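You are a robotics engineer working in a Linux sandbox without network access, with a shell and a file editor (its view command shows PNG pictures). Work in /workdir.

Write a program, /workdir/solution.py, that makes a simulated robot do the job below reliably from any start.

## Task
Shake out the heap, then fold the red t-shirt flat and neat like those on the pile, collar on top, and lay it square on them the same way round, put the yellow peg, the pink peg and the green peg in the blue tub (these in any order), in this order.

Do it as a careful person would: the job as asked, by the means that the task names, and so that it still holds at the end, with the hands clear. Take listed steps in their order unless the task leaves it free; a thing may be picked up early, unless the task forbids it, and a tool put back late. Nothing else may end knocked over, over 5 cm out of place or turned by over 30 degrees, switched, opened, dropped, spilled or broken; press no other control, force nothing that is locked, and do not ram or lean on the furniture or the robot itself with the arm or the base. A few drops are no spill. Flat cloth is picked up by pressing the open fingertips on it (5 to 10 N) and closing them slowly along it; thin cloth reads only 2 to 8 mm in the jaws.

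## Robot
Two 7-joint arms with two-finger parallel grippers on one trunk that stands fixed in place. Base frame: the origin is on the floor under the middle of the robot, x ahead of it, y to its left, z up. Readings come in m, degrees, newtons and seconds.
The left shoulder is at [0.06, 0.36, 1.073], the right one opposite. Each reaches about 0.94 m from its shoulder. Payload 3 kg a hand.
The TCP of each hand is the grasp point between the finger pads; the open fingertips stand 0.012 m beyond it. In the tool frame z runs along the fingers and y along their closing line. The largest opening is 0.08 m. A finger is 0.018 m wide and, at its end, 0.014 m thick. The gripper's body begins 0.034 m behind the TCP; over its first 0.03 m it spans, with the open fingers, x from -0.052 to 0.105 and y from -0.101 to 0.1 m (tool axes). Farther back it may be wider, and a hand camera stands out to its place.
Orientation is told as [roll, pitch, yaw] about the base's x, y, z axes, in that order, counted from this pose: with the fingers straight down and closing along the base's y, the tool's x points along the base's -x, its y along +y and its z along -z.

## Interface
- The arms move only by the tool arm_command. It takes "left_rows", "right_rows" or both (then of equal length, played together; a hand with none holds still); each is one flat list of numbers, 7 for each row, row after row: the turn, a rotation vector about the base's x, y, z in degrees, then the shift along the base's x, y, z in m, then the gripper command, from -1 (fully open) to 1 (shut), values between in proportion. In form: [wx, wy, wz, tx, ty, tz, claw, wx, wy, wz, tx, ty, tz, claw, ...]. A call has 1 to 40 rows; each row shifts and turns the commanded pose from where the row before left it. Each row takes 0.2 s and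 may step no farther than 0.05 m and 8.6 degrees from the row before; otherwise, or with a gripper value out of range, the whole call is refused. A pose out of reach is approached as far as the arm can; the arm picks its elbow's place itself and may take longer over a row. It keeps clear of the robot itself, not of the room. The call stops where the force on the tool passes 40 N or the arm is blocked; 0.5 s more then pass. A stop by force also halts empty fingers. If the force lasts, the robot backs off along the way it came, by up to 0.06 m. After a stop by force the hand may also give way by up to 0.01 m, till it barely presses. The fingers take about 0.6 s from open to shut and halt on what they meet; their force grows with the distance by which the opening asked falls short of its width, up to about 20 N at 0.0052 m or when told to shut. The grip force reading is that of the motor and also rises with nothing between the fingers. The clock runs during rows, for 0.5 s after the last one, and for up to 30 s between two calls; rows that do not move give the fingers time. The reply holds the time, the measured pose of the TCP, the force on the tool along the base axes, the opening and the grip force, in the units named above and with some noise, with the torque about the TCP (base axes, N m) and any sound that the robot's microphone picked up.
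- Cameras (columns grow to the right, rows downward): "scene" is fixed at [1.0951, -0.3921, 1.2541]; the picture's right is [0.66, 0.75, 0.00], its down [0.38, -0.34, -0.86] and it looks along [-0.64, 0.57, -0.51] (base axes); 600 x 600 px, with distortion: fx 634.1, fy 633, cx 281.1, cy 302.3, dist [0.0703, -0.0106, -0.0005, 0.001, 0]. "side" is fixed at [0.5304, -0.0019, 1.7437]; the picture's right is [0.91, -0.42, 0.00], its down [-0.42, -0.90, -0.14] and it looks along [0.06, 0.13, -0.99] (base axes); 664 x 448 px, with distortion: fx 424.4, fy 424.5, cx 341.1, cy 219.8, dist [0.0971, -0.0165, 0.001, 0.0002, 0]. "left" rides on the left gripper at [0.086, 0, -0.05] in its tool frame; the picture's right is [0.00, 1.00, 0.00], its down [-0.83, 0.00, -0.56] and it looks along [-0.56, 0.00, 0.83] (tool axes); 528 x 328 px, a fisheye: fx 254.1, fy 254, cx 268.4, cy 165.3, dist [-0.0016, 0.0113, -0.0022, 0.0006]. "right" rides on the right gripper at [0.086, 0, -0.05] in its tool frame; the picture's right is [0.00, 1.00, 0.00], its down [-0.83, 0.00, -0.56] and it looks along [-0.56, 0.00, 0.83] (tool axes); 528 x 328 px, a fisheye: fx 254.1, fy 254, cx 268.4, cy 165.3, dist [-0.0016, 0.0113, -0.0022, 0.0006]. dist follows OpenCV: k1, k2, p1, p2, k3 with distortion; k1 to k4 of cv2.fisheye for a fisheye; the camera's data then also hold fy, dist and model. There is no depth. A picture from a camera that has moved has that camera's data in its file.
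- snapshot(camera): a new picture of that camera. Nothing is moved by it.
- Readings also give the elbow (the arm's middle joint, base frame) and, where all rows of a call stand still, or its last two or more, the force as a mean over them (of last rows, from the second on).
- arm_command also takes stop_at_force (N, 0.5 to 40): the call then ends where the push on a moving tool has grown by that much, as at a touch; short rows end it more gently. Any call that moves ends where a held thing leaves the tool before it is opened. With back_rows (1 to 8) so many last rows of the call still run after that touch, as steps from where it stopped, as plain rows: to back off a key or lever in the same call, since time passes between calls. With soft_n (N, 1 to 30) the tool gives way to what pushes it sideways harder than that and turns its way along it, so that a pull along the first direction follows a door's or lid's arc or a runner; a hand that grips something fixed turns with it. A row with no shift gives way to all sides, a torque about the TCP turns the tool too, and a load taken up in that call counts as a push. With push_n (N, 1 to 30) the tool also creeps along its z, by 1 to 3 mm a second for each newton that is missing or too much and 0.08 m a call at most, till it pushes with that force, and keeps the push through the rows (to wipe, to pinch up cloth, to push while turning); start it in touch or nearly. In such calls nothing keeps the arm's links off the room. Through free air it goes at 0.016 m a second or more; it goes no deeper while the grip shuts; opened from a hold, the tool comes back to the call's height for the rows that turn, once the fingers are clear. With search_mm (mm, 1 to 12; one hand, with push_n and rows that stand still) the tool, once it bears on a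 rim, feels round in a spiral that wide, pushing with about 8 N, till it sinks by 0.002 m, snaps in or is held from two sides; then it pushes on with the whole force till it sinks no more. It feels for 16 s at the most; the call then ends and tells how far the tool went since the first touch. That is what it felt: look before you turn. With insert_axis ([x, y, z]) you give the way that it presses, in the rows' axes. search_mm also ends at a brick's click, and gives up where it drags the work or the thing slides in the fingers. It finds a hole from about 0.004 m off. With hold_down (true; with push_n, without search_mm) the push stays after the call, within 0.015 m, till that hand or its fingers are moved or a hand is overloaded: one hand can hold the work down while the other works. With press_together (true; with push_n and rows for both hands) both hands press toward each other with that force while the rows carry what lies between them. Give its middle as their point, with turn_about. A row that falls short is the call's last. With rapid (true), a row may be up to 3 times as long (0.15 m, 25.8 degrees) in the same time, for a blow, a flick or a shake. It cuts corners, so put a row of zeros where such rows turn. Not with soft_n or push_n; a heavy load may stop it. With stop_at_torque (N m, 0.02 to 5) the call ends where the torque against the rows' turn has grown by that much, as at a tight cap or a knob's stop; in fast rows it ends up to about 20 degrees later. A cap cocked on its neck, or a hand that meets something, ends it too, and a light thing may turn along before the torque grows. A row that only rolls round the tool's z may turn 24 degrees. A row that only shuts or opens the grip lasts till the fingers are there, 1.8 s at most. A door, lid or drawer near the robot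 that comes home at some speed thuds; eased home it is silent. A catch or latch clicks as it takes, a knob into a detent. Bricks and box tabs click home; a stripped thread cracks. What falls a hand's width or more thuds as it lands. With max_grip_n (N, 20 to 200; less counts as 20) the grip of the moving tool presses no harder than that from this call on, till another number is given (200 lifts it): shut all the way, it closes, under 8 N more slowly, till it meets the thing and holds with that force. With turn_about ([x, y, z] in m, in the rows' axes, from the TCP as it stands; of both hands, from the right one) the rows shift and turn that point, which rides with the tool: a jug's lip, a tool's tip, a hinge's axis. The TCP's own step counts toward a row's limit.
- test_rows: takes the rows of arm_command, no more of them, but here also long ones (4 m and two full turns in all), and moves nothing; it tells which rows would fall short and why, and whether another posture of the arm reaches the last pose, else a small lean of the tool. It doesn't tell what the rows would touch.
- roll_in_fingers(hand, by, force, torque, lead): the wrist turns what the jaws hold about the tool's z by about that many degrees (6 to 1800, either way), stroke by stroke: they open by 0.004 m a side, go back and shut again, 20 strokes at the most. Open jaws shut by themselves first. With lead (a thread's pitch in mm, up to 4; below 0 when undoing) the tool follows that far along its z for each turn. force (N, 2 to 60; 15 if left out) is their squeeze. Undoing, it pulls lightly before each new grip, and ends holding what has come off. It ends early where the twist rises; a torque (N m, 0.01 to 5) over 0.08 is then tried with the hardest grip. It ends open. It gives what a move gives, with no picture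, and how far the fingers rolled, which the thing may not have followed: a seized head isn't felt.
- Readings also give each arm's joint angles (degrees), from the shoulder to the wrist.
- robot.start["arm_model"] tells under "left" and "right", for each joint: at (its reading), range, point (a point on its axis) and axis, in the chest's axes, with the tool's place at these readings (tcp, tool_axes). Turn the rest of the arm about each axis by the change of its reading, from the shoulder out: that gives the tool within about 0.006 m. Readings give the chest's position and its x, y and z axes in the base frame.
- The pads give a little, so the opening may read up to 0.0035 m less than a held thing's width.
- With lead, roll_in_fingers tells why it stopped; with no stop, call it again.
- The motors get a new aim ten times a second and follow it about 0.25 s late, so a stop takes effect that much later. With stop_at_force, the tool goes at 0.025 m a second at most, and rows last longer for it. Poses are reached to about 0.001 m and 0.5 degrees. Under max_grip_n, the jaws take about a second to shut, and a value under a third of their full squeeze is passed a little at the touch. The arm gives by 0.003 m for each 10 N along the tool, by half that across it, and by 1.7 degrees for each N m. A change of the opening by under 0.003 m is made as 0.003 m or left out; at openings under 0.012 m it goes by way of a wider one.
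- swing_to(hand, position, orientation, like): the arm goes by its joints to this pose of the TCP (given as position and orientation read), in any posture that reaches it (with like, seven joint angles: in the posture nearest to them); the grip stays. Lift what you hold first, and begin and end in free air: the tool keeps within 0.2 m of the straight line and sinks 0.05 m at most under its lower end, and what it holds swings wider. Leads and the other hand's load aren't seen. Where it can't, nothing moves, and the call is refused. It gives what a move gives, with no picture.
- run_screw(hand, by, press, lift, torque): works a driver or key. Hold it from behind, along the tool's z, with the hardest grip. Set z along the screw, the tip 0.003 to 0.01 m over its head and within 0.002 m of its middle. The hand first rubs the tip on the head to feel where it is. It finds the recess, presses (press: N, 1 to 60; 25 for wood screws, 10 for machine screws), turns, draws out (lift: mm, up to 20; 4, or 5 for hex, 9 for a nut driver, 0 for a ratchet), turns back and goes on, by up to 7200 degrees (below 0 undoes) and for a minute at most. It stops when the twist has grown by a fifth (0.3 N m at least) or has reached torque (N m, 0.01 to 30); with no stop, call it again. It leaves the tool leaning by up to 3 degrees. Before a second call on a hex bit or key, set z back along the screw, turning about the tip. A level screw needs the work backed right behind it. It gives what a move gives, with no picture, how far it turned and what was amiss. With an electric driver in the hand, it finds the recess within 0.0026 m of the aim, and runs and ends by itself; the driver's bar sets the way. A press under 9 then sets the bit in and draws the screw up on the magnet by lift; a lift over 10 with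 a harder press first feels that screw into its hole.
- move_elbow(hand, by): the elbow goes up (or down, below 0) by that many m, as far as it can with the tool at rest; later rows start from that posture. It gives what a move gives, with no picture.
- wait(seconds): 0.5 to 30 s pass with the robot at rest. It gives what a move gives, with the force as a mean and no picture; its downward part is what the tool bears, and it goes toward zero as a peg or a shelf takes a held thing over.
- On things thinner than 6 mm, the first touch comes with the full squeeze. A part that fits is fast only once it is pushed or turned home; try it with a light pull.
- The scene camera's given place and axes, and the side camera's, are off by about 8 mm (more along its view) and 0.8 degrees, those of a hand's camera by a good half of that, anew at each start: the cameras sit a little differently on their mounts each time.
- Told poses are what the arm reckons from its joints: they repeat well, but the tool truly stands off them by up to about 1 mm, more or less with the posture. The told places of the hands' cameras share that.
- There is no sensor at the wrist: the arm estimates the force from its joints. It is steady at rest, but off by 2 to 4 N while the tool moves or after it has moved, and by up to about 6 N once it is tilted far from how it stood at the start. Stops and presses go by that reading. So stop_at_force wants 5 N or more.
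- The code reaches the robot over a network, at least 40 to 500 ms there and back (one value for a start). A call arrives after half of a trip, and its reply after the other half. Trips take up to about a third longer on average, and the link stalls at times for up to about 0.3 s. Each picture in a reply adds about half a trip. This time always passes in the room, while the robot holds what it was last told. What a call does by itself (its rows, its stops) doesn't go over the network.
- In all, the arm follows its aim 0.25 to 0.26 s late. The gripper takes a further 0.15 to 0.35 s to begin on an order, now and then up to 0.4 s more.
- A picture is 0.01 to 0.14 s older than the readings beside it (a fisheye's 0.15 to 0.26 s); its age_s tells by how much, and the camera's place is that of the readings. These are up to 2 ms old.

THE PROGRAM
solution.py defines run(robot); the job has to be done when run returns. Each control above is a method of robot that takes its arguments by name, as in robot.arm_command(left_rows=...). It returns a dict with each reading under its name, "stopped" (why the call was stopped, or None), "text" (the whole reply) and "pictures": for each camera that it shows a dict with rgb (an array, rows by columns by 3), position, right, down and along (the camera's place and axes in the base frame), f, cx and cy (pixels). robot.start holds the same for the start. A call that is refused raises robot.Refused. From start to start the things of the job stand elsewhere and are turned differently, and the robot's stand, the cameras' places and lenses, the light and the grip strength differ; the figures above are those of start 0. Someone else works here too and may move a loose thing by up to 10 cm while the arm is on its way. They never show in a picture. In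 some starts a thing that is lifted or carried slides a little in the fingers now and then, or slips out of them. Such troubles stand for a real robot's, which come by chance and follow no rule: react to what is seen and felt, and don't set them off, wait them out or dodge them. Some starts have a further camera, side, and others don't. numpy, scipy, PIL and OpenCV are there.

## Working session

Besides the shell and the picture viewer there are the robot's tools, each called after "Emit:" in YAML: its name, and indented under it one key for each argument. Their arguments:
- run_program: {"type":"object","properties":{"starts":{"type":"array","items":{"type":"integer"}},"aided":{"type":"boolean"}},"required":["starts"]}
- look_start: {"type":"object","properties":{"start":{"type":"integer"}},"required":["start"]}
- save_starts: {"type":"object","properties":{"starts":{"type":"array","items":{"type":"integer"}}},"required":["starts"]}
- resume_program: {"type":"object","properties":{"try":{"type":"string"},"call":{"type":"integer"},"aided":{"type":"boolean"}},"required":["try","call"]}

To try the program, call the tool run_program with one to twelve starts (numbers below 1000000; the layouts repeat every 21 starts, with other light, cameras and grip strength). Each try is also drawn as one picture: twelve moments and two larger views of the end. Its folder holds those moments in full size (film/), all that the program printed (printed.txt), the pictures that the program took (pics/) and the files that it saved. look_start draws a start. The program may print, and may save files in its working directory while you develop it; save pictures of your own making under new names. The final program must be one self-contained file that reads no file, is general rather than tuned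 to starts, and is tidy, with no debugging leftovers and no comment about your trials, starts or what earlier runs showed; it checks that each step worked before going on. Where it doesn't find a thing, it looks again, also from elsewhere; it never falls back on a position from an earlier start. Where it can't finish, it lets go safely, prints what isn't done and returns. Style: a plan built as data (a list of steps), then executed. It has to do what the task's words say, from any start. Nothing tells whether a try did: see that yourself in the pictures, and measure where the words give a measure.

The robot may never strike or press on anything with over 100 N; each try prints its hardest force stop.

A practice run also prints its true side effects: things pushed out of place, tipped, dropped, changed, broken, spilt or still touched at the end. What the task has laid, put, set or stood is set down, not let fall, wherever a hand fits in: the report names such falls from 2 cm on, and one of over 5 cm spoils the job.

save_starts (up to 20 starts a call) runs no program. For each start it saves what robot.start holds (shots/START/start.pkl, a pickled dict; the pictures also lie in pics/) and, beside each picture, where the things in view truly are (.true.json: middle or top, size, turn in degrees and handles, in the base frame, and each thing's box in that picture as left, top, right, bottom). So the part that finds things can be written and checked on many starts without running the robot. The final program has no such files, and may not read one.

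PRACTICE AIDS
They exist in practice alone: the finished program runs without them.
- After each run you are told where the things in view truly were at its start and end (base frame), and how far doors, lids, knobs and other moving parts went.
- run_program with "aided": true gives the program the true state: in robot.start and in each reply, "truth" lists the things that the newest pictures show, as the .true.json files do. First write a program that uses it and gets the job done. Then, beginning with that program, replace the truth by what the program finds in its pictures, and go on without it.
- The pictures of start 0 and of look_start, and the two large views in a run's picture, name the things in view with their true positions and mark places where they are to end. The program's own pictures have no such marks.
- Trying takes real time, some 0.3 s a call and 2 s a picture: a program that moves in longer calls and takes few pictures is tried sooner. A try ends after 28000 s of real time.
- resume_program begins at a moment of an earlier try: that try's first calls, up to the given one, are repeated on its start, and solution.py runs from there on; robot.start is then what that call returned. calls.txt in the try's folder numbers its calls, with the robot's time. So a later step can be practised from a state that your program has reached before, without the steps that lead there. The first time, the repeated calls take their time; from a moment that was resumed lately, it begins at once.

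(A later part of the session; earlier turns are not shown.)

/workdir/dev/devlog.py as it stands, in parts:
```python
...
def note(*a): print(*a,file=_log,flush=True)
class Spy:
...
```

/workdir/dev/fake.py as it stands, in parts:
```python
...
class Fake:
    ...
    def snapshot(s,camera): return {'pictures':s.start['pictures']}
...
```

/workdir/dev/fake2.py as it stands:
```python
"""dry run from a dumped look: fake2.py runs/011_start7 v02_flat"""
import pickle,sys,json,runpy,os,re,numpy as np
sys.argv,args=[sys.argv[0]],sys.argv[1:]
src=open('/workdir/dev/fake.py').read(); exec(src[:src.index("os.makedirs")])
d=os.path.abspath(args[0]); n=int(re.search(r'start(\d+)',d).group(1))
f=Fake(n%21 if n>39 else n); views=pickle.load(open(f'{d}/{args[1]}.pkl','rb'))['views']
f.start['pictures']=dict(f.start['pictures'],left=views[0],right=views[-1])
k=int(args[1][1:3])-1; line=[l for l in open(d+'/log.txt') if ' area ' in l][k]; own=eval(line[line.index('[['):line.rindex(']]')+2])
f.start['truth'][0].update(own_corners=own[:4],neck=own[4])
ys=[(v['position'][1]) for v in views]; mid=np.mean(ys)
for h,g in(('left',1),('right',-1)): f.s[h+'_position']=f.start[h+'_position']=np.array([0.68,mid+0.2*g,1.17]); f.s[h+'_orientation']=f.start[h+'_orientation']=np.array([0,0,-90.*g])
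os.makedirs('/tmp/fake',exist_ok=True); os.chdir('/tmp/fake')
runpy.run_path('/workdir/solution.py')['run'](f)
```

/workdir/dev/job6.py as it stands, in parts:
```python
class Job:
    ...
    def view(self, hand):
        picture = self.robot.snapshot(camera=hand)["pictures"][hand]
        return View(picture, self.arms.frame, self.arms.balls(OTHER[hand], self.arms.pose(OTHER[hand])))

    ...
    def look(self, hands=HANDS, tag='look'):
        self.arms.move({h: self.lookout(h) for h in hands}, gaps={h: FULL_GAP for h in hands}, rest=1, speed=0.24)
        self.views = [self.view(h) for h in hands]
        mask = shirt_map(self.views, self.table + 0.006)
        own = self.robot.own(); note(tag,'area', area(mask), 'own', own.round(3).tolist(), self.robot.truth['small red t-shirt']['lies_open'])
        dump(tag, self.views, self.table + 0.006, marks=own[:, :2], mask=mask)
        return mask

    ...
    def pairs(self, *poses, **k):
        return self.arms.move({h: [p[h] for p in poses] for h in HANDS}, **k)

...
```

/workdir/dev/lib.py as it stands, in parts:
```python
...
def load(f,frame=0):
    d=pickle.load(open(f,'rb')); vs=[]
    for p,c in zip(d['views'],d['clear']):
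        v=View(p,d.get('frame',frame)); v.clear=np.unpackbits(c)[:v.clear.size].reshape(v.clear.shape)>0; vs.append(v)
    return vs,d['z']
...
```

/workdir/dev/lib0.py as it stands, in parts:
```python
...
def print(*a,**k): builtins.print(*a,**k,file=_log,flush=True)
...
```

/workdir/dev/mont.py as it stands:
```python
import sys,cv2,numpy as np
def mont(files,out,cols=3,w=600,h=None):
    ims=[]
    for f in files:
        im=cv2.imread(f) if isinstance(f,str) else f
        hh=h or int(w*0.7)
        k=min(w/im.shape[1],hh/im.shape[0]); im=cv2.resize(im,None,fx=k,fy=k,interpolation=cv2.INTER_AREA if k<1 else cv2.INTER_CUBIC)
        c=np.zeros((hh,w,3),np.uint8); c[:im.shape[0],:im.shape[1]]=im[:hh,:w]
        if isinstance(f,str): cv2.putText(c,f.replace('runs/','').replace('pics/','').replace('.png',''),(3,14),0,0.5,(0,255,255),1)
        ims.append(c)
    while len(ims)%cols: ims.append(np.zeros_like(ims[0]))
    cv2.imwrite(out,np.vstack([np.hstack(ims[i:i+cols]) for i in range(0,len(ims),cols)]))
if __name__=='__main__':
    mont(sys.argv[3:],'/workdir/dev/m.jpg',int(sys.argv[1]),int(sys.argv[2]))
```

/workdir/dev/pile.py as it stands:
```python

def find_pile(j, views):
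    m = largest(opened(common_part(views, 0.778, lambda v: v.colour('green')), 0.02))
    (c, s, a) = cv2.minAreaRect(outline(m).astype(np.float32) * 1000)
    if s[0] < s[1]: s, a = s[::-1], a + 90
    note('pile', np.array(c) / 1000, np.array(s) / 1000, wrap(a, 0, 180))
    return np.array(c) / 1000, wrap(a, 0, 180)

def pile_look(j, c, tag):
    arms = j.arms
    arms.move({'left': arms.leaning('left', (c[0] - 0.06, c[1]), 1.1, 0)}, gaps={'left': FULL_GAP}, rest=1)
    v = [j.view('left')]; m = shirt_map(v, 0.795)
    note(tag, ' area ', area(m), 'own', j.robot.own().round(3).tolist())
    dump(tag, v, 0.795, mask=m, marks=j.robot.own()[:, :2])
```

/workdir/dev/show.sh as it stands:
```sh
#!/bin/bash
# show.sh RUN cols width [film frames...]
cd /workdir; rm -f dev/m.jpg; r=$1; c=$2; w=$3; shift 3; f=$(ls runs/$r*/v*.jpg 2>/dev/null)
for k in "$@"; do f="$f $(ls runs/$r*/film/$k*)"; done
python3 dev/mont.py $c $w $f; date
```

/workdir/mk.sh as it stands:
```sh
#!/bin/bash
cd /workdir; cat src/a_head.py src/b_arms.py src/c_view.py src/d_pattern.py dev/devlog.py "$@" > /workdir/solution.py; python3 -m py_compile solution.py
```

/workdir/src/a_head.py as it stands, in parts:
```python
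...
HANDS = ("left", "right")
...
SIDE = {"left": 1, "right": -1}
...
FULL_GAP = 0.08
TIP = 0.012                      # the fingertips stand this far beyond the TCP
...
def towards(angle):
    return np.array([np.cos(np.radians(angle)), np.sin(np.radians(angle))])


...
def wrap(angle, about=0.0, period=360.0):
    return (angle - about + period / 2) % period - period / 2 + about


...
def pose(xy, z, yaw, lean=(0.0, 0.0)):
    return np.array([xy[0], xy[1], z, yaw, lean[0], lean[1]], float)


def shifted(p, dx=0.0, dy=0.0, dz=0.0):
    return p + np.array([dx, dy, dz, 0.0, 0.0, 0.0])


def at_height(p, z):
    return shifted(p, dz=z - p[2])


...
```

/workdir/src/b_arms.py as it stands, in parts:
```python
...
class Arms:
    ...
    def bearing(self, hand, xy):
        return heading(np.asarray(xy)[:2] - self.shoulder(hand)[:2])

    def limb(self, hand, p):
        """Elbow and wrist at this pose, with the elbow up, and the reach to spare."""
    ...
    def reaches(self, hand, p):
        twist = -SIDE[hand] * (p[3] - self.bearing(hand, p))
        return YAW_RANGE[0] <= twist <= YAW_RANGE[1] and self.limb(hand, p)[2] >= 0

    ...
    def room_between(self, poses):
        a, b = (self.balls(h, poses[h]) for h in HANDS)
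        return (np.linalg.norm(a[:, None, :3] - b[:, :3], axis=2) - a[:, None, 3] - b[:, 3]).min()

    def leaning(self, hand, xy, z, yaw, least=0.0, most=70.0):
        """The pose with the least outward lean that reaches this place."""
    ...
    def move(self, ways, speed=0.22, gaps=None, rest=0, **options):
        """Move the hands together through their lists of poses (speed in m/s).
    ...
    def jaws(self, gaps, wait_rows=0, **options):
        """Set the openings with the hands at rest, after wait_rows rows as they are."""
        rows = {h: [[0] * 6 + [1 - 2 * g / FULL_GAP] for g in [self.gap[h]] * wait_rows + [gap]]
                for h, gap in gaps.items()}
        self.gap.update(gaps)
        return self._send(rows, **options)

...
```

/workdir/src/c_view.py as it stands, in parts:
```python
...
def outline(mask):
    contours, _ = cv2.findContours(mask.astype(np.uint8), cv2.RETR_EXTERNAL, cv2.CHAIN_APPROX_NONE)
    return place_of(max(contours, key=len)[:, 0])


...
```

```bash
cd /workdir
cat > dev/three.py <<'E'

def abreast(j, centre, facing, width, z, splay=0.0, least=0.0, twist=None):
    out = {}
    for h in HANDS:
        n = towards(facing + 90) * SIDE[h]
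        xy = np.asarray(centre) + n * width / 2
        yaw = facing - 90 * SIDE[h] + (twist[h] if twist else 0)
        radial = towards(j.arms.bearing(h, xy))
        radial = towards(facing) if splay else radial
        for lean in np.arange(least, 70, 2.5):
            p = pose(xy, z, yaw, radial * lean - n * splay)
            if j.arms.limb(h, p)[2] >= 0: break
        out[h] = p
    return out

def let_go(j, gap=0.04):
    j.arms.jaws({h: gap for h in HANDS})
    j.arms.move({h: shifted(j.arms.pose(h), dz=0.1) for h in HANDS}, speed=0.15)

def lay_strip(j, crease, facing, way, w, length=0.18, drop=0.34):
    pts = [(0.18, drop + 0.08), (0.16, drop), (0.0, length + 0.015), (-0.03, length + 0.01), (0.01, length - 0.005), (0.5 * length - 0.01, 0.5 * length + 0.02), (length - 0.03, 0.045), (length - 0.01, 0.03)]
    j.pairs(*[abreast(j, crease + towards(facing) * way * d, facing, w, j.table + h) for d, h in pts], speed=[0.2] + [0.12] * 7)
    let_go(j)

def rect(mask, near):
    (c, s, a) = cv2.minAreaRect(outline(mask).astype(np.float32) * 1000)
    if abs(wrap(a, near, 180) - near) > 45: s, a = s[::-1], a + 90
    return np.array(c) / 1000, np.array(s) / 1000, wrap(a, near, 180)

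def spine_pinch(j, centre, facing, w, z, gap=0.04):
    """facing: heading of the collar"""
    best = []
    for sl in (0, 5, 10, 14, 18, -5, -10):
        for sr in (0, 5, 10, 14, 18, -5, -10):
            ps = {}
            for h, s in (('left', sl), ('right', sr)):
                n = towards(facing + 90) * SIDE[h]
                ps[h] = pose(centre + n * w / 2, z + TIP, facing - 90 * SIDE[h], -n * s)
            if all(j.arms.reaches(h, ps[h]) for h in HANDS):
                best.append((min(j.arms.room_between(ps), 0.06) - 0.0003 * (abs(sl) + abs(sr)), sl, sr, ps))
    _, sl, sr, ps = max(best, key=lambda b: b[0]); note('spine', _, sl, sr, j.arms.room_between(ps))
    arms = j.arms
    wide = {h: at_height(p, z + 0.2) + np.r_[towards(facing + 90) * SIDE[h] * 0.04, 0, 0, 0, 0] for h, p in ps.items()}
    arms.move({h: [wide[h], at_height(p, z + 0.08), at_height(p, z + 0.04), at_height(p, z + 0.027)] for h, p in ps.items()},
              gaps={h: gap for h in ps}, speed=(0.24, 0.2, 0.2, 0.06))
    arms.jaws({h: 0.0 for h in ps}, wait_rows=5, push_n=7)

def lay_packet(j, spine, facing, w, z, length=0.21):
    pts = [(length + 0.02, length + 0.05), (length + 0.02, length + 0.015), (length * 0.55, length * 0.55 + 0.015), (0.045, 0.06), (0.012, 0.03)]
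    j.pairs(*[abreast(j, spine + towards(facing) * d, facing, w, z + h, splay=12) for d, h in pts], speed=[0.15] + [0.1] * 4)
    let_go(j)

def shot(j, tag):
    v = j.robot.snapshot(camera='scene')['pictures']['scene']; cv2.imwrite(f'v9{tag}.jpg', v['rgb'][..., ::-1])
E
cat > dev/e13.py <<'E'

def run(robot):
    robot = Spy(robot); j = Job(robot); arms = j.arms; T = 0.74
    try:
        j.mid = -0.01
        lay_strip(j, np.array([0.6, 0.0]), -25, 1, 0.403)
        mask = j.look(tag='strip')
        c, s, a = rect(mask, 65); note(c, s, a)
        spine = c + towards(a) * (s[0] / 2 - 0.217); w = s[1] - 0.03
        spine_pinch(j, spine, a, w, T)
        j.pairs(abreast(j, spine, a, w, T + 0.12, splay=14), abreast(j, spine, a - 10, w, T + 0.28, splay=14), abreast(j, (0.70, -0.1), 0, w, T + 0.28, splay=12), speed=0.12)
        shot(j, '0_hang')
        lay_packet(j, np.array([0.55, -0.13]), 0, w, T)
        mask = j.look(tag='packet'); note(rect(mask, 0))
    except Exception as e:
        note('TROUBLE', traceback.format_exc()); print(e)
E
./mk.sh dev/job6.py dev/three.py dev/pile.py dev/e13.py && python3 dev/fake2.py runs/016_start19 v03_strip; tail -20 /tmp/fake/log.txt | cut -c1-220
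```

```text
  #1 t=7.5 w=0  L[0.839 0.111 0.77 ][  10    1 -115]F[0. 0. 0.] 80.0mm 0.1N R[ 0.669 -0.254  0.77 ][ 0  0 65]F[0. 0. 0.] 80.0mm 0.1N  
  #2 t=8.4 w=0  L[0.839 0.111 0.77 ][  10    1 -115]F[0. 0. 0.] 40.0mm 0.1N R[ 0.669 -0.254  0.77 ][ 0  0 65]F[0. 0. 0.] 40.0mm 0.1N  
  #3 t=9.9 w=0  L[0.839 0.111 0.87 ][  10    1 -115]F[0. 0. 0.] 40.0mm 0.1N R[ 0.669 -0.254  0.87 ][ 0  0 65]F[0. 0. 0.] 40.0mm 0.1N  
  #4 t=12.4 w=0  L[0.68 0.19 1.17][  0   0 -90]F[0. 0. 0.] 80.0mm 0.1N R[ 0.68 -0.21  1.17][ 0  0 90]F[0. 0. 0.] 80.0mm 0.1N  
strip area 0.07729599999999999 own [[0.672, -0.203, 0.741], [0.741, -0.216, 0.741], [0.645, 0.113, 0.748], [0.726, 0.117, 0.741], [0.698, 0.206, 0.742]] 0.2
[ 0.682 -0.007] [0.436 0.189] 90.59680950641632
spine -0.021110469626696767 18 0 -0.01571046962669677
  #7 t=17.3 w=0  L[ 0.602 -0.006  0.767][  0 -18   1]F[0. 0. 0.] 40.0mm 0.1N R[ 0.761 -0.005  0.767][   0    0 -179]F[0. 0. 0.] 40.0mm 0.1N  
  #8 t=19.2 w=0 {'push_n': 7} L[ 0.602 -0.006  0.767][  0 -18   1]F[0. 0. 0.] 3.0mm 0.1N R[ 0.761 -0.005  0.767][   0    0 -179]F[0. 0. 0.] 3.0mm 0.1N  
  #9 t=24.9 w=0  L[ 0.7   -0.021  1.02 ][  0 -12 -90]F[0. 0. 0.] 3.0mm 0.1N R[ 0.7   -0.179  1.02 ][  0 -12  90]F[0. 0. 0.] 3.0mm 0.1N  
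  #11 t=29.8 w=0  L[ 0.562 -0.051  0.77 ][  0 -12 -90]F[0. 0. 0.] 3.0mm 0.1N R[ 0.562 -0.209  0.77 ][  0 -12  90]F[0. 0. 0.] 3.0mm 0.1N  
  #12 t=30.7 w=0  L[ 0.562 -0.051  0.77 ][  0 -12 -90]F[0. 0. 0.] 40.0mm 0.1N R[ 0.562 -0.209  0.77 ][  0 -12  90]F[0. 0. 0.] 40.0mm 0.1N  
  #13 t=32.2 w=0  L[ 0.562 -0.051  0.87 ][  0 -12 -90]F[0. 0. 0.] 40.0mm 0.1N R[ 0.562 -0.209  0.87 ][  0 -12  90]F[0. 0. 0.] 40.0mm 0.1N  
  #14 t=34.9 w=0  L[0.68 0.19 1.17][  0   0 -90]F[0. 0. 0.] 80.0mm 0.1N R[ 0.68 -0.21  1.17][ 0  0 90]F[0. 0. 0.] 80.0mm 0.1N  
packet area 0.07729599999999999 own [[0.672, -0.203, 0.741], [0.741, -0.216, 0.741], [0.645, 0.113, 0.748], [0.726, 0.117, 0.741], [0.698, 0.206, 0.742]] 0.2
(array([ 0.682, -0.007]), array([0.189, 0.436]), 0.5968095064163208)
```

Emit:
resume_program:
  try: "016_start19"
  call: 48
  aided: true

```text
start 19: the program ran to its end; ended at 153 s after 7 calls; force stops 0; side effects: none; picture: runs/018_start19/film.png
truly, at the start (base frame, m): small red t-shirt middle [0.767, -0.01, 0.772], its own corners (two of the hem, then the upper outer ends) [[0.846, -0.005, 0.741], [0.774, -0.014, 0.741], [0.718, 0.089, 0.741], [0.822, -0.086, 0.741]], the middle of its top edge [0.683, 0.013, 0.745], 20% lying open; yellow peg middle [0.58, 0.504, 0.749], turned -101.0 degrees; peg tub top [0.645, 0.342, 0.744], turned -96.0 degrees; pink peg middle [0.63, 0.505, 0.749], turned -95.0 degrees; green peg middle [0.687, 0.482, 0.749], turned -74.0 degrees; blue tub middle [0.645, 0.342, 0.765], turned -96.0 degrees
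truly, at the end (base frame, m): small red t-shirt middle [0.699, -0.021, 0.748], its own corners (two of the hem, then the upper outer ends) [[0.594, -0.21, 0.741], [0.647, -0.246, 0.741], [0.705, 0.088, 0.75], [0.783, 0.06, 0.741]], the middle of its top edge [0.792, 0.151, 0.742], 54% lying open; yellow peg middle [0.58, 0.504, 0.749], turned -101.0 degrees; peg tub top [0.645, 0.342, 0.744], turned -96.0 degrees; pink peg middle [0.63, 0.505, 0.749], turned -95.0 degrees; green peg middle [0.687, 0.482, 0.749], turned -74.0 degrees; washing basket middle [0.809, -0.416, 0.785], turned 8.0 degrees; blue tub middle [0.645, 0.342, 0.765], turned -96.0 degrees
the left hand fell short of [  0.616  -0.005   0.767 -24.708  16.352  -7.524] at [  0.581   0.012   0.94  -24.7    16.444  -7.563]
```

```bash
cd /workdir && cut -c1-330 runs/018_start19/log.txt; dev/show.sh 018 2 700 11
```

```text
  #1 t=141.9 w=324  L[0.839 0.11  0.771][  10    1 -115]F[-1. -2.  0.] 3.2mm 35.2N R[ 0.669 -0.255  0.771][ 0  0 65]F[-1.8 -0.8  3. ] 4.5mm 6.1N  
  #2 t=143.4 w=332  L[0.839 0.111 0.771][  10    1 -115]F[-0.3 -0.8 -0.4] 40.2mm 0.1N R[ 0.669 -0.255  0.77 ][ 0  0 65]F[-0.4 -0.1  1. ] 40.3mm 0.2N  
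  #3 t=145.1 w=338  L[0.84  0.111 0.871][  10    1 -115]F[ 0.  -1.  -1.1] 40.2mm 0.1N R[ 0.668 -0.255  0.87 ][ 0  0 65]F[ 1.1  0.3 -0.4] 40.3mm 0.0N  
  #4 t=147.9 w=340  L[0.679 0.19  1.171][  0   0 -90]F[-0.3 -1.3 -0.6] 80.0mm 0.1N R[ 0.681 -0.21   1.171][ 0  0 90]F[-0.1  1.6  1.2] 80.0mm 0.0N  
strip area 0.07677199999999999 own [[0.594, -0.21, 0.741], [0.647, -0.246, 0.741], [0.705, 0.088, 0.75], [0.783, 0.06, 0.741], [0.792, 0.151, 0.742]] 0.54
[ 0.687 -0.038] [0.436 0.187] 65.29176330566406
spine 0.0516 18 10 0.06020784466103318
  #7 t=152.9 w=347  L[0.581 0.012 0.94 ][  0 -18 -25]F[-0.8 -1.  -0.7] 40.0mm 0.1N R[ 0.789 -0.092  0.948][  0  -9 152]F[-0.8  0.2  0.1] 40.0mm 0.1N  
TROUBLE Traceback (most recent call last):
  File "solution.py", line 656, in run
    spine_pinch(j, spine, a, w, T)
    ~~~~~~~~~~~^^^^^^^^^^^^^^^^^^^
  File "solution.py", line 622, in spine_pinch
    arms.move({h: [wide[h], at_height(p, z + 0.08), at_height(p, z + 0.04), at_height(p, z + 0.027)] for h, p in ps.items()},
    ~~~~~~~~~^^^^^^^^^^^^^^^^^^^^^^^^^^^^^^^^^^^^^^^^^^^^^^^^^^^^^^^^^^^^^^^^^^^^^^^^^^^^^^^^^^^^^^^^^^^^^^^^^^^^^^^^^^^^^^^^
              gaps={h: gap for h in ps}, speed=(0.24, 0.2, 0.2, 0.06))
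              ^^^^^^^^^^^^^^^^^^^^^^^^^^^^^^^^^^^^^^^^^^^^^^^^^^^^^^^^
  File "solution.py", line 203, in move
    raise Trouble(f"the {h} hand fell short of {w[-1].round(3)} at {self.pose(h).round(3)}")
<run_path>.Trouble: the left hand fell short of [  0.616  -0.005   0.767 -24.708  16.352  -7.524] at [  0.581   0.012   0.94  -24.7    16.444  -7.563]

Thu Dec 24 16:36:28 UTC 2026
```

View /workdir/dev/m.jpg

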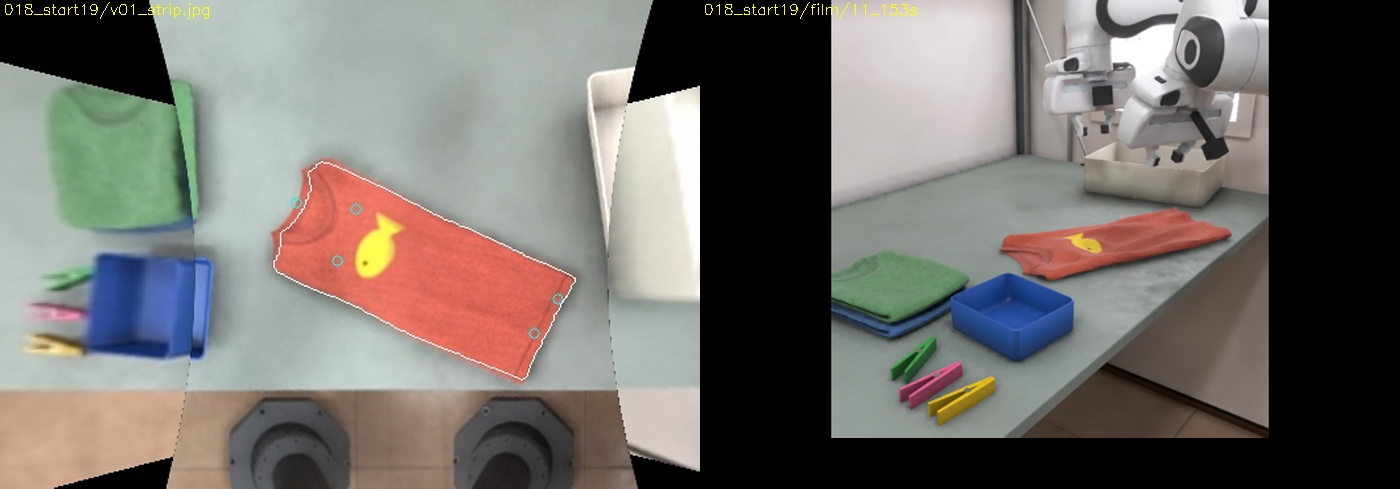

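```bash
cd /workdir && python3 - <<'E'
s=open('dev/three.py').read()
s=s.replace("wide = {h: at_height(p, z + 0.2) + np.r_[towards(facing + 90) * SIDE[h] * 0.04, 0, 0, 0, 0] for h, p in ps.items()}",
"wide = {h: at_height(p, z + 0.2) + np.r_[towards(facing + 90) * SIDE[h] * 0.02 - (0.04, 0), 0, 0, 0, 0] for h, p in ps.items()}")
open('dev/three.py','w').write(s)
s=open('dev/e13.py').read()
s=s.replace("        lay_strip(j, np.array([0.6, 0.0]), -25, 1, 0.403)\n","")
open('dev/e13.py','w').write(s)
E
./mk.sh dev/job6.py dev/three.py dev/pile.py dev/e13.py; tail -4 runs/018_start19/calls.txt
```

```text
52 147.9 s arm_command
53 148.3 s snapshot
54 148.8 s snapshot
55 152.9 s arm_command
```

Emit:
resume_program:
  try: "018_start19"
  call: 54
  aided: true

```text
start 19: the program ran to its end; ended at 178 s after 13 calls; force stops 0; side effects: none; picture: runs/019_start19/film.png
truly, at the start (base frame, m): small red t-shirt middle [0.767, -0.01, 0.772], its own corners (two of the hem, then the upper outer ends) [[0.846, -0.005, 0.741], [0.774, -0.014, 0.741], [0.718, 0.089, 0.741], [0.822, -0.086, 0.741]], the middle of its top edge [0.683, 0.013, 0.745], 20% lying open; yellow peg middle [0.58, 0.504, 0.749], turned -101.0 degrees; peg tub top [0.645, 0.342, 0.744], turned -96.0 degrees; pink peg middle [0.63, 0.505, 0.749], turned -95.0 degrees; green peg middle [0.687, 0.482, 0.749], turned -74.0 degrees; blue tub middle [0.645, 0.342, 0.765], turned -96.0 degrees
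truly, at the end (base frame, m): small red t-shirt middle [0.647, -0.128, 0.753], its own corners (two of the hem, then the upper outer ends) [[0.741, -0.047, 0.75], [0.717, -0.227, 0.752], [0.686, -0.123, 0.751], [0.727, -0.095, 0.747]], the middle of its top edge [0.761, -0.133, 0.742], 32% lying open; yellow peg middle [0.58, 0.504, 0.749], turned -101.0 degrees; peg tub top [0.645, 0.342, 0.744], turned -96.0 degrees; pink peg middle [0.63, 0.505, 0.749], turned -95.0 degrees; green peg middle [0.687, 0.482, 0.749], turned -74.0 degrees; blue tub middle [0.645, 0.342, 0.765], turned -96.0 degrees
```

```bash
cd /workdir && cut -c1-330 runs/019_start19/log.txt; dev/show.sh 019 2 700
```

```text
  #1 t=150.4 w=67  L[0.681 0.19  1.171][  0   0 -90]F[-0.1 -0.1 -0.3] 80.0mm 0.1N R[ 0.68  -0.21   1.171][ 0  0 90]F[-0.6  2.   0.5] 80.0mm 0.0N  
strip area 0.076768 own [[0.594, -0.21, 0.741], [0.647, -0.246, 0.741], [0.705, 0.088, 0.75], [0.783, 0.06, 0.741], [0.792, 0.151, 0.742]] 0.54
[ 0.687 -0.038] [0.436 0.187] 65.15174865722656
spine 0.0516 18 10 0.06117867385085993
  #4 t=156.6 w=77  L[ 0.615 -0.004  0.766][  0 -18 -25]F[-0.1 -0.6  0.1] 40.0mm 0.0N R[ 0.758 -0.071  0.766][  0 -10 155]F[-0.3  1.2  1.4] 40.0mm 0.1N  
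  #5 t=160.2 w=96 {'push_n': 7} L[ 0.619 -0.005  0.758][  0 -18 -25]F[-1.6  0.   7.3] 4.5mm 34.9N R[ 0.757 -0.069  0.758][  0 -10 155]F[0.6 2.3 6.6] 6.1mm 22.2N  
  #6 t=165.3 w=128  L[ 0.699 -0.021  1.017][  0 -12 -90]F[-0.6 -0.8 -1. ] 4.2mm 34.7N R[ 0.698 -0.179  1.017][  0 -12  90]F[0.4 1.9 0.5] 5.0mm 35.1N  
  #8 t=170.9 w=160  L[ 0.562 -0.051  0.77 ][  0 -12 -90]F[ 0.5 -0.9  1.3] 4.2mm 34.7N R[ 0.562 -0.209  0.77 ][  0 -12  90]F[-0.3 -0.7  1.8] 5.0mm 35.1N  
  #9 t=172.5 w=169  L[ 0.562 -0.051  0.77 ][  0 -12 -90]F[ 0.5 -0.8  0.7] 40.2mm 0.0N R[ 0.563 -0.209  0.77 ][  0 -12  90]F[-0.5 -0.8  1.3] 40.0mm 0.0N  
  #10 t=174.2 w=175  L[ 0.562 -0.05   0.87 ][  0 -12 -90]F[ 0.4 -2.3 -0.2] 40.2mm 0.0N R[ 0.562 -0.209  0.87 ][  0 -12  90]F[-0.6  1.3  0.3] 40.0mm 0.0N  
  #11 t=177.1 w=176  L[0.679 0.189 1.171][  0   0 -90]F[ 0.7 -1.5 -1.4] 80.0mm 0.0N R[ 0.679 -0.21   1.17 ][ 0  0 90]F[ 0.   0.7 -0.1] 80.0mm 0.1N  
packet area 0.046188 own [[0.741, -0.047, 0.75], [0.717, -0.227, 0.752], [0.686, -0.123, 0.751], [0.727, -0.095, 0.747], [0.761, -0.133, 0.742]] 0.32
(array([ 0.649, -0.13 ]), array([0.233, 0.248]), 4.3160271644592285)
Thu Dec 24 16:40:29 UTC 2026
```

View /workdir/dev/m.jpg

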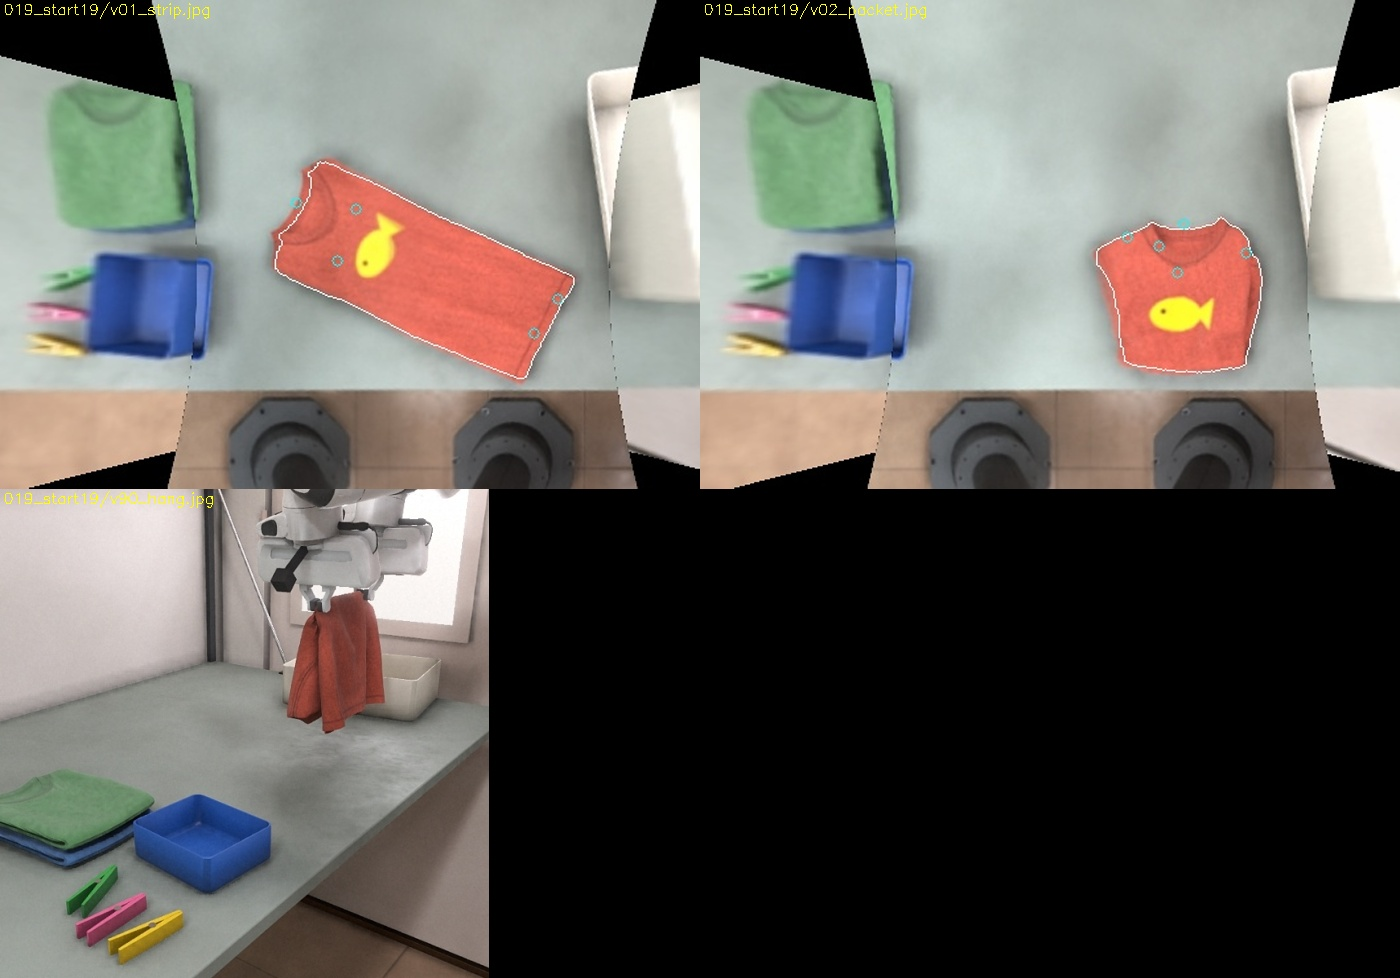

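```bash
cd /workdir && ls runs/019_start19/film runs/019_start19/pics; python3 - <<'E'
import cv2,pickle,numpy as np
im=cv2.imread('runs/019_start19/v90_hang.jpg'); a=cv2.resize(im[60:330,290:560],(700,700),interpolation=cv2.INTER_CUBIC)
d=pickle.load(open('runs/019_start19/v02_packet.pkl','rb'))
b=cv2.resize(d['views'][1]['rgb'][10:200,170:360,::-1],(700,700),interpolation=cv2.INTER_CUBIC)
cv2.imwrite('dev/m.jpg',np.hstack([a,b]))
E
```

```text
runs/019_start19/film:
00_132s.png
01_142s.png
02_142s.png
03_150s.png
04_150s.png
05_160s.png
06_160s.png
07_166s.png
08_166s.png
09_177s.png
10_177s.png
11_178s.png

runs/019_start19/pics:
078_right.json
078_right.png
081_left.json
081_left.png
082_right.json
082_right.png
087_scene.json
087_scene.png
093_left.json
093_left.png
094_right.json
094_right.png
```

View /workdir/dev/m.jpg

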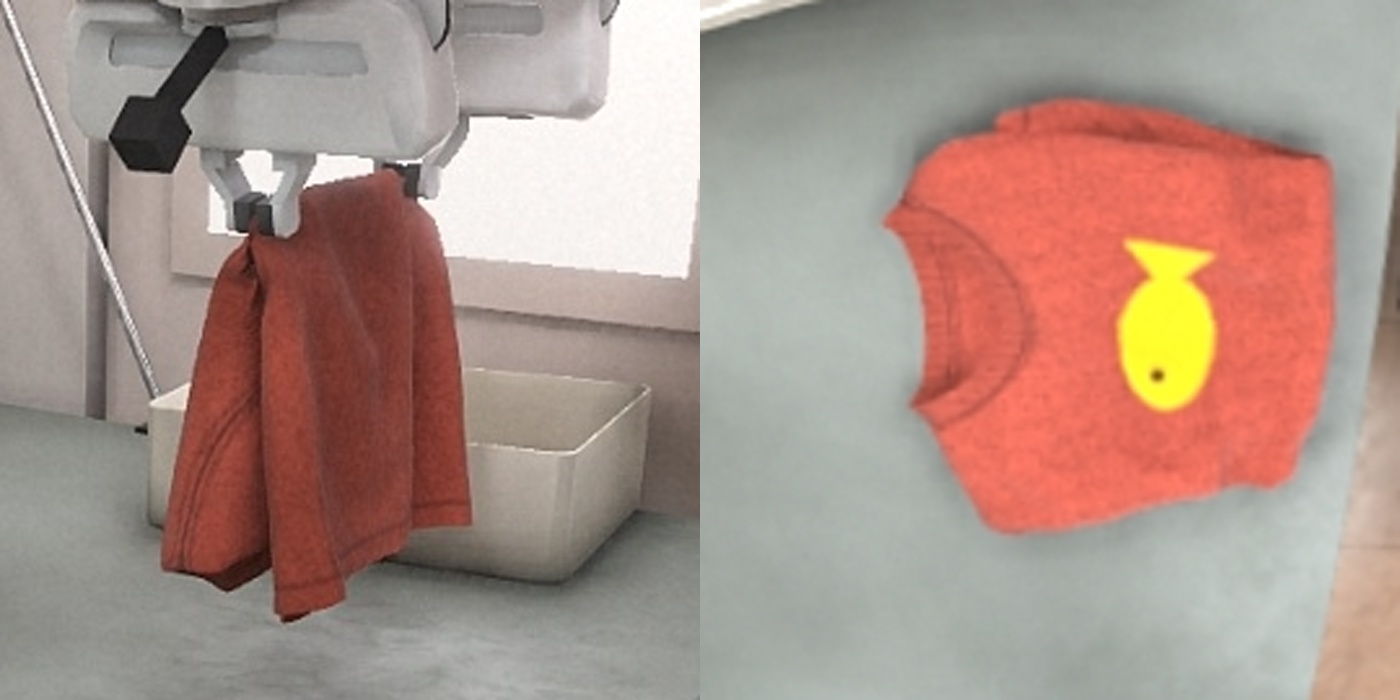

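View /workdir/runs/019_start19/film.png

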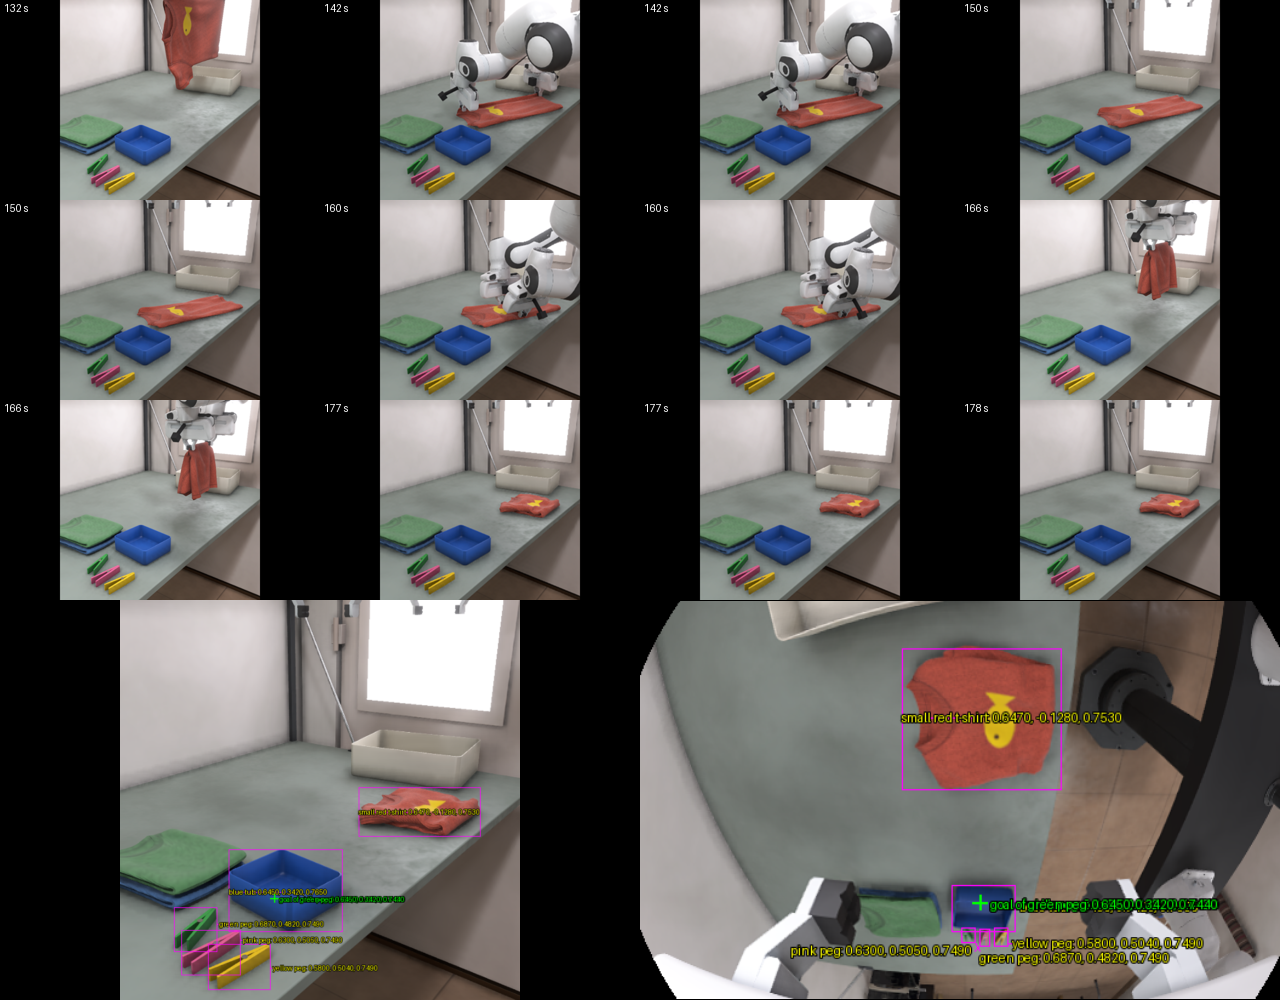

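```bash
cd /workdir && python3 - <<'E'
s=open('dev/three.py').read()
s=s.replace("def spine_pinch(j, centre, facing, w, z, gap=0.04):","def spine_pinch(j, centre, facing, w, z, gap=0.04, push=7):").replace("wait_rows=5, push_n=7)","wait_rows=5, push_n=push)")
open('dev/three.py','w').write(s)
E
cat > dev/e14.py <<'E'

def run(robot):
    robot = Spy(robot); j = Job(robot); arms = j.arms; T = 0.74
    try:
        j.mid = -0.01
        c, s, a = np.array([0.687, -0.038]), (0.436, 0.187), 65.15
        spine = c + towards(a) * (s[0] / 2 - 0.217); w = s[1] - 0.05
        spine_pinch(j, spine, a, w, T, gap=0.07, push=11)
        j.pairs(abreast(j, spine, a, w, T + 0.12, splay=16), abreast(j, spine, a - 10, w, T + 0.28, splay=16), abreast(j, (0.70, -0.1), 0, w, T + 0.28, splay=12), speed=0.12)
        shot(j, '0_hang')
        lay_packet(j, np.array([0.55, -0.13]), 0, w, T)
        mask = j.look(tag='packet'); note(rect(mask, 0))
    except Exception as e:
        note('TROUBLE', traceback.format_exc()); print(e)
E
./mk.sh dev/job6.py dev/three.py dev/pile.py dev/e14.py;  python3 dev/fake2.py runs/016_start19 v03_strip; grep spine /tmp/fake/log.txt
```

```text
spine 0.04321593781424842 18 14 0.05281593781424842
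```

Emit:
resume_program:
  try: "018_start19"
  call: 54
  aided: true

```text
start 19: the program ran to its end; ended at 178 s after 10 calls; force stops 0; side effects: none; picture: runs/020_start19/film.png
truly, at the start (base frame, m): small red t-shirt middle [0.767, -0.01, 0.772], its own corners (two of the hem, then the upper outer ends) [[0.846, -0.005, 0.741], [0.774, -0.014, 0.741], [0.718, 0.089, 0.741], [0.822, -0.086, 0.741]], the middle of its top edge [0.683, 0.013, 0.745], 20% lying open; yellow peg middle [0.58, 0.504, 0.749], turned -101.0 degrees; peg tub top [0.645, 0.342, 0.744], turned -96.0 degrees; pink peg middle [0.63, 0.505, 0.749], turned -95.0 degrees; green peg middle [0.687, 0.482, 0.749], turned -74.0 degrees; blue tub middle [0.645, 0.342, 0.765], turned -96.0 degrees
truly, at the end (base frame, m): small red t-shirt middle [0.636, -0.13, 0.753], its own corners (two of the hem, then the upper outer ends) [[0.731, -0.077, 0.745], [0.717, -0.211, 0.748], [0.681, -0.117, 0.755], [0.707, -0.119, 0.75]], the middle of its top edge [0.746, -0.143, 0.742], 30% lying open; yellow peg middle [0.58, 0.504, 0.749], turned -101.0 degrees; peg tub top [0.645, 0.342, 0.744], turned -96.0 degrees; pink peg middle [0.63, 0.505, 0.749], turned -95.0 degrees; green peg middle [0.687, 0.482, 0.749], turned -74.0 degrees; blue tub middle [0.645, 0.342, 0.765], turned -96.0 degrees
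```

```bash
cd /workdir && cut -c1-230 runs/020_start19/log.txt; python3 - <<'E'
import cv2,pickle,numpy as np
im=cv2.imread('runs/020_start19/v90_hang.jpg'); a=cv2.resize(im[60:330,290:560],(600,600),interpolation=cv2.INTER_CUBIC)
d=pickle.load(open('runs/020_start19/v01_packet.pkl','rb'))
b=cv2.resize(d['views'][1]['rgb'][10:200,170:360,::-1],(600,600),interpolation=cv2.INTER_CUBIC)
cv2.imwrite('dev/m.jpg',np.hstack([a,b]))
E
```

```text
spine 0.04321593781424842 18 14 0.05281593781424842
  #1 t=153.7 w=6  L[ 0.625 -0.009  0.767][  0 -18 -25]F[-0.5 -1.7  0.6] 70.1mm 0.0N R[ 0.749 -0.065  0.768][  0 -14 155]F[-1.1  2.1  1.3] 70.1mm 0.0N  
  #2 t=160.5 w=52 {'push_n': 11} L[ 0.631 -0.012  0.759][  0 -19 -25]F[-0.6 -1.4 12.4] 8.3mm 16.2N R[ 0.747 -0.063  0.758][  0 -14 155]F[ 0.2  2.  11. ] 8.2mm 16.7N  
  #3 t=165.5 w=88  L[ 0.699 -0.03   1.012][  0 -12 -90]F[-0.4 -1.8 -0.5] 7.7mm 13.6N R[ 0.7   -0.171  1.014][  0 -12  90]F[-0.3  1.1  1.3] 7.5mm 14.3N  
  #5 t=171.3 w=129  L[ 0.561 -0.061  0.771][  0 -12 -90]F[ 0.4 -1.1  1. ] 7.7mm 14.0N R[ 0.562 -0.198  0.77 ][  0 -12  90]F[0.8 1.4 3.3] 7.7mm 14.0N  
  #6 t=172.8 w=138  L[ 0.562 -0.061  0.77 ][  0 -12 -90]F[-0.5 -1.   0.8] 39.7mm 0.1N R[ 0.562 -0.198  0.77 ][  0 -12  90]F[0.4 0.6 0.9] 39.7mm 0.0N  
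  #7 t=174.4 w=145  L[ 0.562 -0.061  0.87 ][  0 -12 -90]F[-0.4 -1.7 -1.6] 39.7mm 0.0N R[ 0.562 -0.198  0.87 ][  0 -12  90]F[-0.3  0.5  0.7] 39.7mm 0.0N  
  #8 t=177.2 w=147  L[0.679 0.19  1.17 ][  0   0 -90]F[ 0.2  0.3 -0.6] 79.7mm 0.1N R[ 0.679 -0.21   1.17 ][ 0  0 90]F[ 0.  -0.1 -0.3] 79.5mm 0.2N  
packet area 0.043404 own [[0.731, -0.077, 0.745], [0.717, -0.211, 0.748], [0.681, -0.117, 0.755], [0.707, -0.119, 0.75], [0.746, -0.143, 0.742]] 0.3
(array([ 0.639, -0.131]), array([0.224, 0.228]), 1.080924153327942)
```

View /workdir/dev/m.jpg

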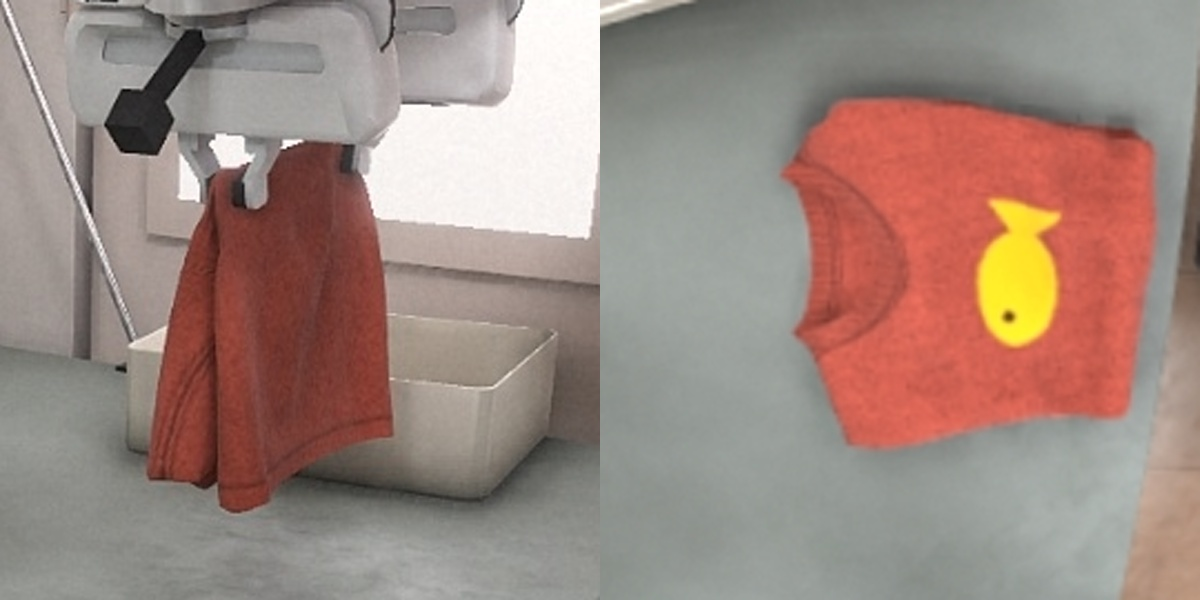

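```bash
cd /workdir
cat > dev/e15.py <<'E'

def slabs(j, tag):
    arms = j.arms
    arms.move({'left': arms.leaning('left', (0.72, 0.28), 1.12, -20)}, gaps={'left': FULL_GAP}, rest=1)
    v = j.view('left'); cv2.imwrite(f'v9{tag}.jpg', v.picture['rgb'][..., ::-1])
    note(tag, [(k, t.get('centre'), t.get('yaw')) for k, t in j.robot.truth.items() if 'folded' in k])
    return find_pile(j, [v])

def run(robot):
    robot = Spy(robot); j = Job(robot); arms = j.arms; T = 0.74
    try:
        j.mid = -0.01
        c, a = slabs(j, '0')
        p = arms.leaning('left', (0.85, 0.38), 0.782 + TIP, 0)
        arms.move({'left': [shifted(p, dz=0.08), shifted(p, dz=0.008)]}, speed=(0.2, 0.1))
        arms.move({'left': [arms.pose('left')]}, rest=6, push_n=10)
        arms.move({'left': [shifted(arms.pose('left'), dy=-0.04)]}, speed=0.04, push_n=10)
        arms.move({'left': [shifted(arms.pose('left'), dz=0.1)]})
        c, a = slabs(j, '1')
        p = pose((0.86, 0.389 + 0.13), T + TIP + 0.012, -90, (8, -20))
        p = pose((0.86, 0.389 + 0.13), T + TIP + 0.016, -90, (10, -15))
        arms.move({'left': [shifted(p, dz=0.1), p]}, speed=(0.2, 0.1))
        arms.move({'left': [shifted(p, dy=-0.06)]}, speed=0.05)
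        arms.move({'left': [shifted(p, dy=-0.12)]}, speed=0.05)
        arms.move({'left': [shifted(p, dy=-0.10), shifted(p, dy=-0.10, dz=0.1)]}, speed=0.1)
        c, a = slabs(j, '2')
    except Exception as e:
        note('TROUBLE', traceback.format_exc()); print(e)
E
./mk.sh dev/job6.py dev/three.py dev/pile.py dev/e15.py; tail -1 runs/020_start19/calls.txt
```

```text
64 178.1 s snapshot
```

Emit:
resume_program:
  try: "020_start19"
  call: 64
  aided: true

```text
start 19: the program ran to its end; ended at 208 s after 14 calls; force stops 0; side effects: tee pile was pushed out of place; picture: runs/021_start19/film.png
truly, at the start (base frame, m): small red t-shirt middle [0.767, -0.01, 0.772], its own corners (two of the hem, then the upper outer ends) [[0.846, -0.005, 0.741], [0.774, -0.014, 0.741], [0.718, 0.089, 0.741], [0.822, -0.086, 0.741]], the middle of its top edge [0.683, 0.013, 0.745], 20% lying open; yellow peg middle [0.58, 0.504, 0.749], turned -101.0 degrees; peg tub top [0.645, 0.342, 0.744], turned -96.0 degrees; pink peg middle [0.63, 0.505, 0.749], turned -95.0 degrees; green peg middle [0.687, 0.482, 0.749], turned -74.0 degrees; blue tub middle [0.645, 0.342, 0.765], turned -96.0 degrees
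truly, at the end (base frame, m): small red t-shirt middle [0.636, -0.13, 0.753], its own corners (two of the hem, then the upper outer ends) [[0.731, -0.077, 0.745], [0.717, -0.211, 0.748], [0.681, -0.117, 0.755], [0.707, -0.119, 0.75]], the middle of its top edge [0.746, -0.143, 0.742], 30% lying open; yellow peg middle [0.58, 0.504, 0.749], turned -101.0 degrees; peg tub top [0.645, 0.342, 0.744], turned -96.0 degrees; pink peg middle [0.63, 0.505, 0.749], turned -95.0 degrees; green peg middle [0.687, 0.482, 0.749], turned -74.0 degrees; blue tub middle [0.645, 0.342, 0.765], turned -96.0 degrees; folded green t-shirt middle [0.874, 0.29, 0.771], turned -83.0 degrees; folded blue t-shirt middle [0.877, 0.311, 0.75], turned -78.0 degrees
```

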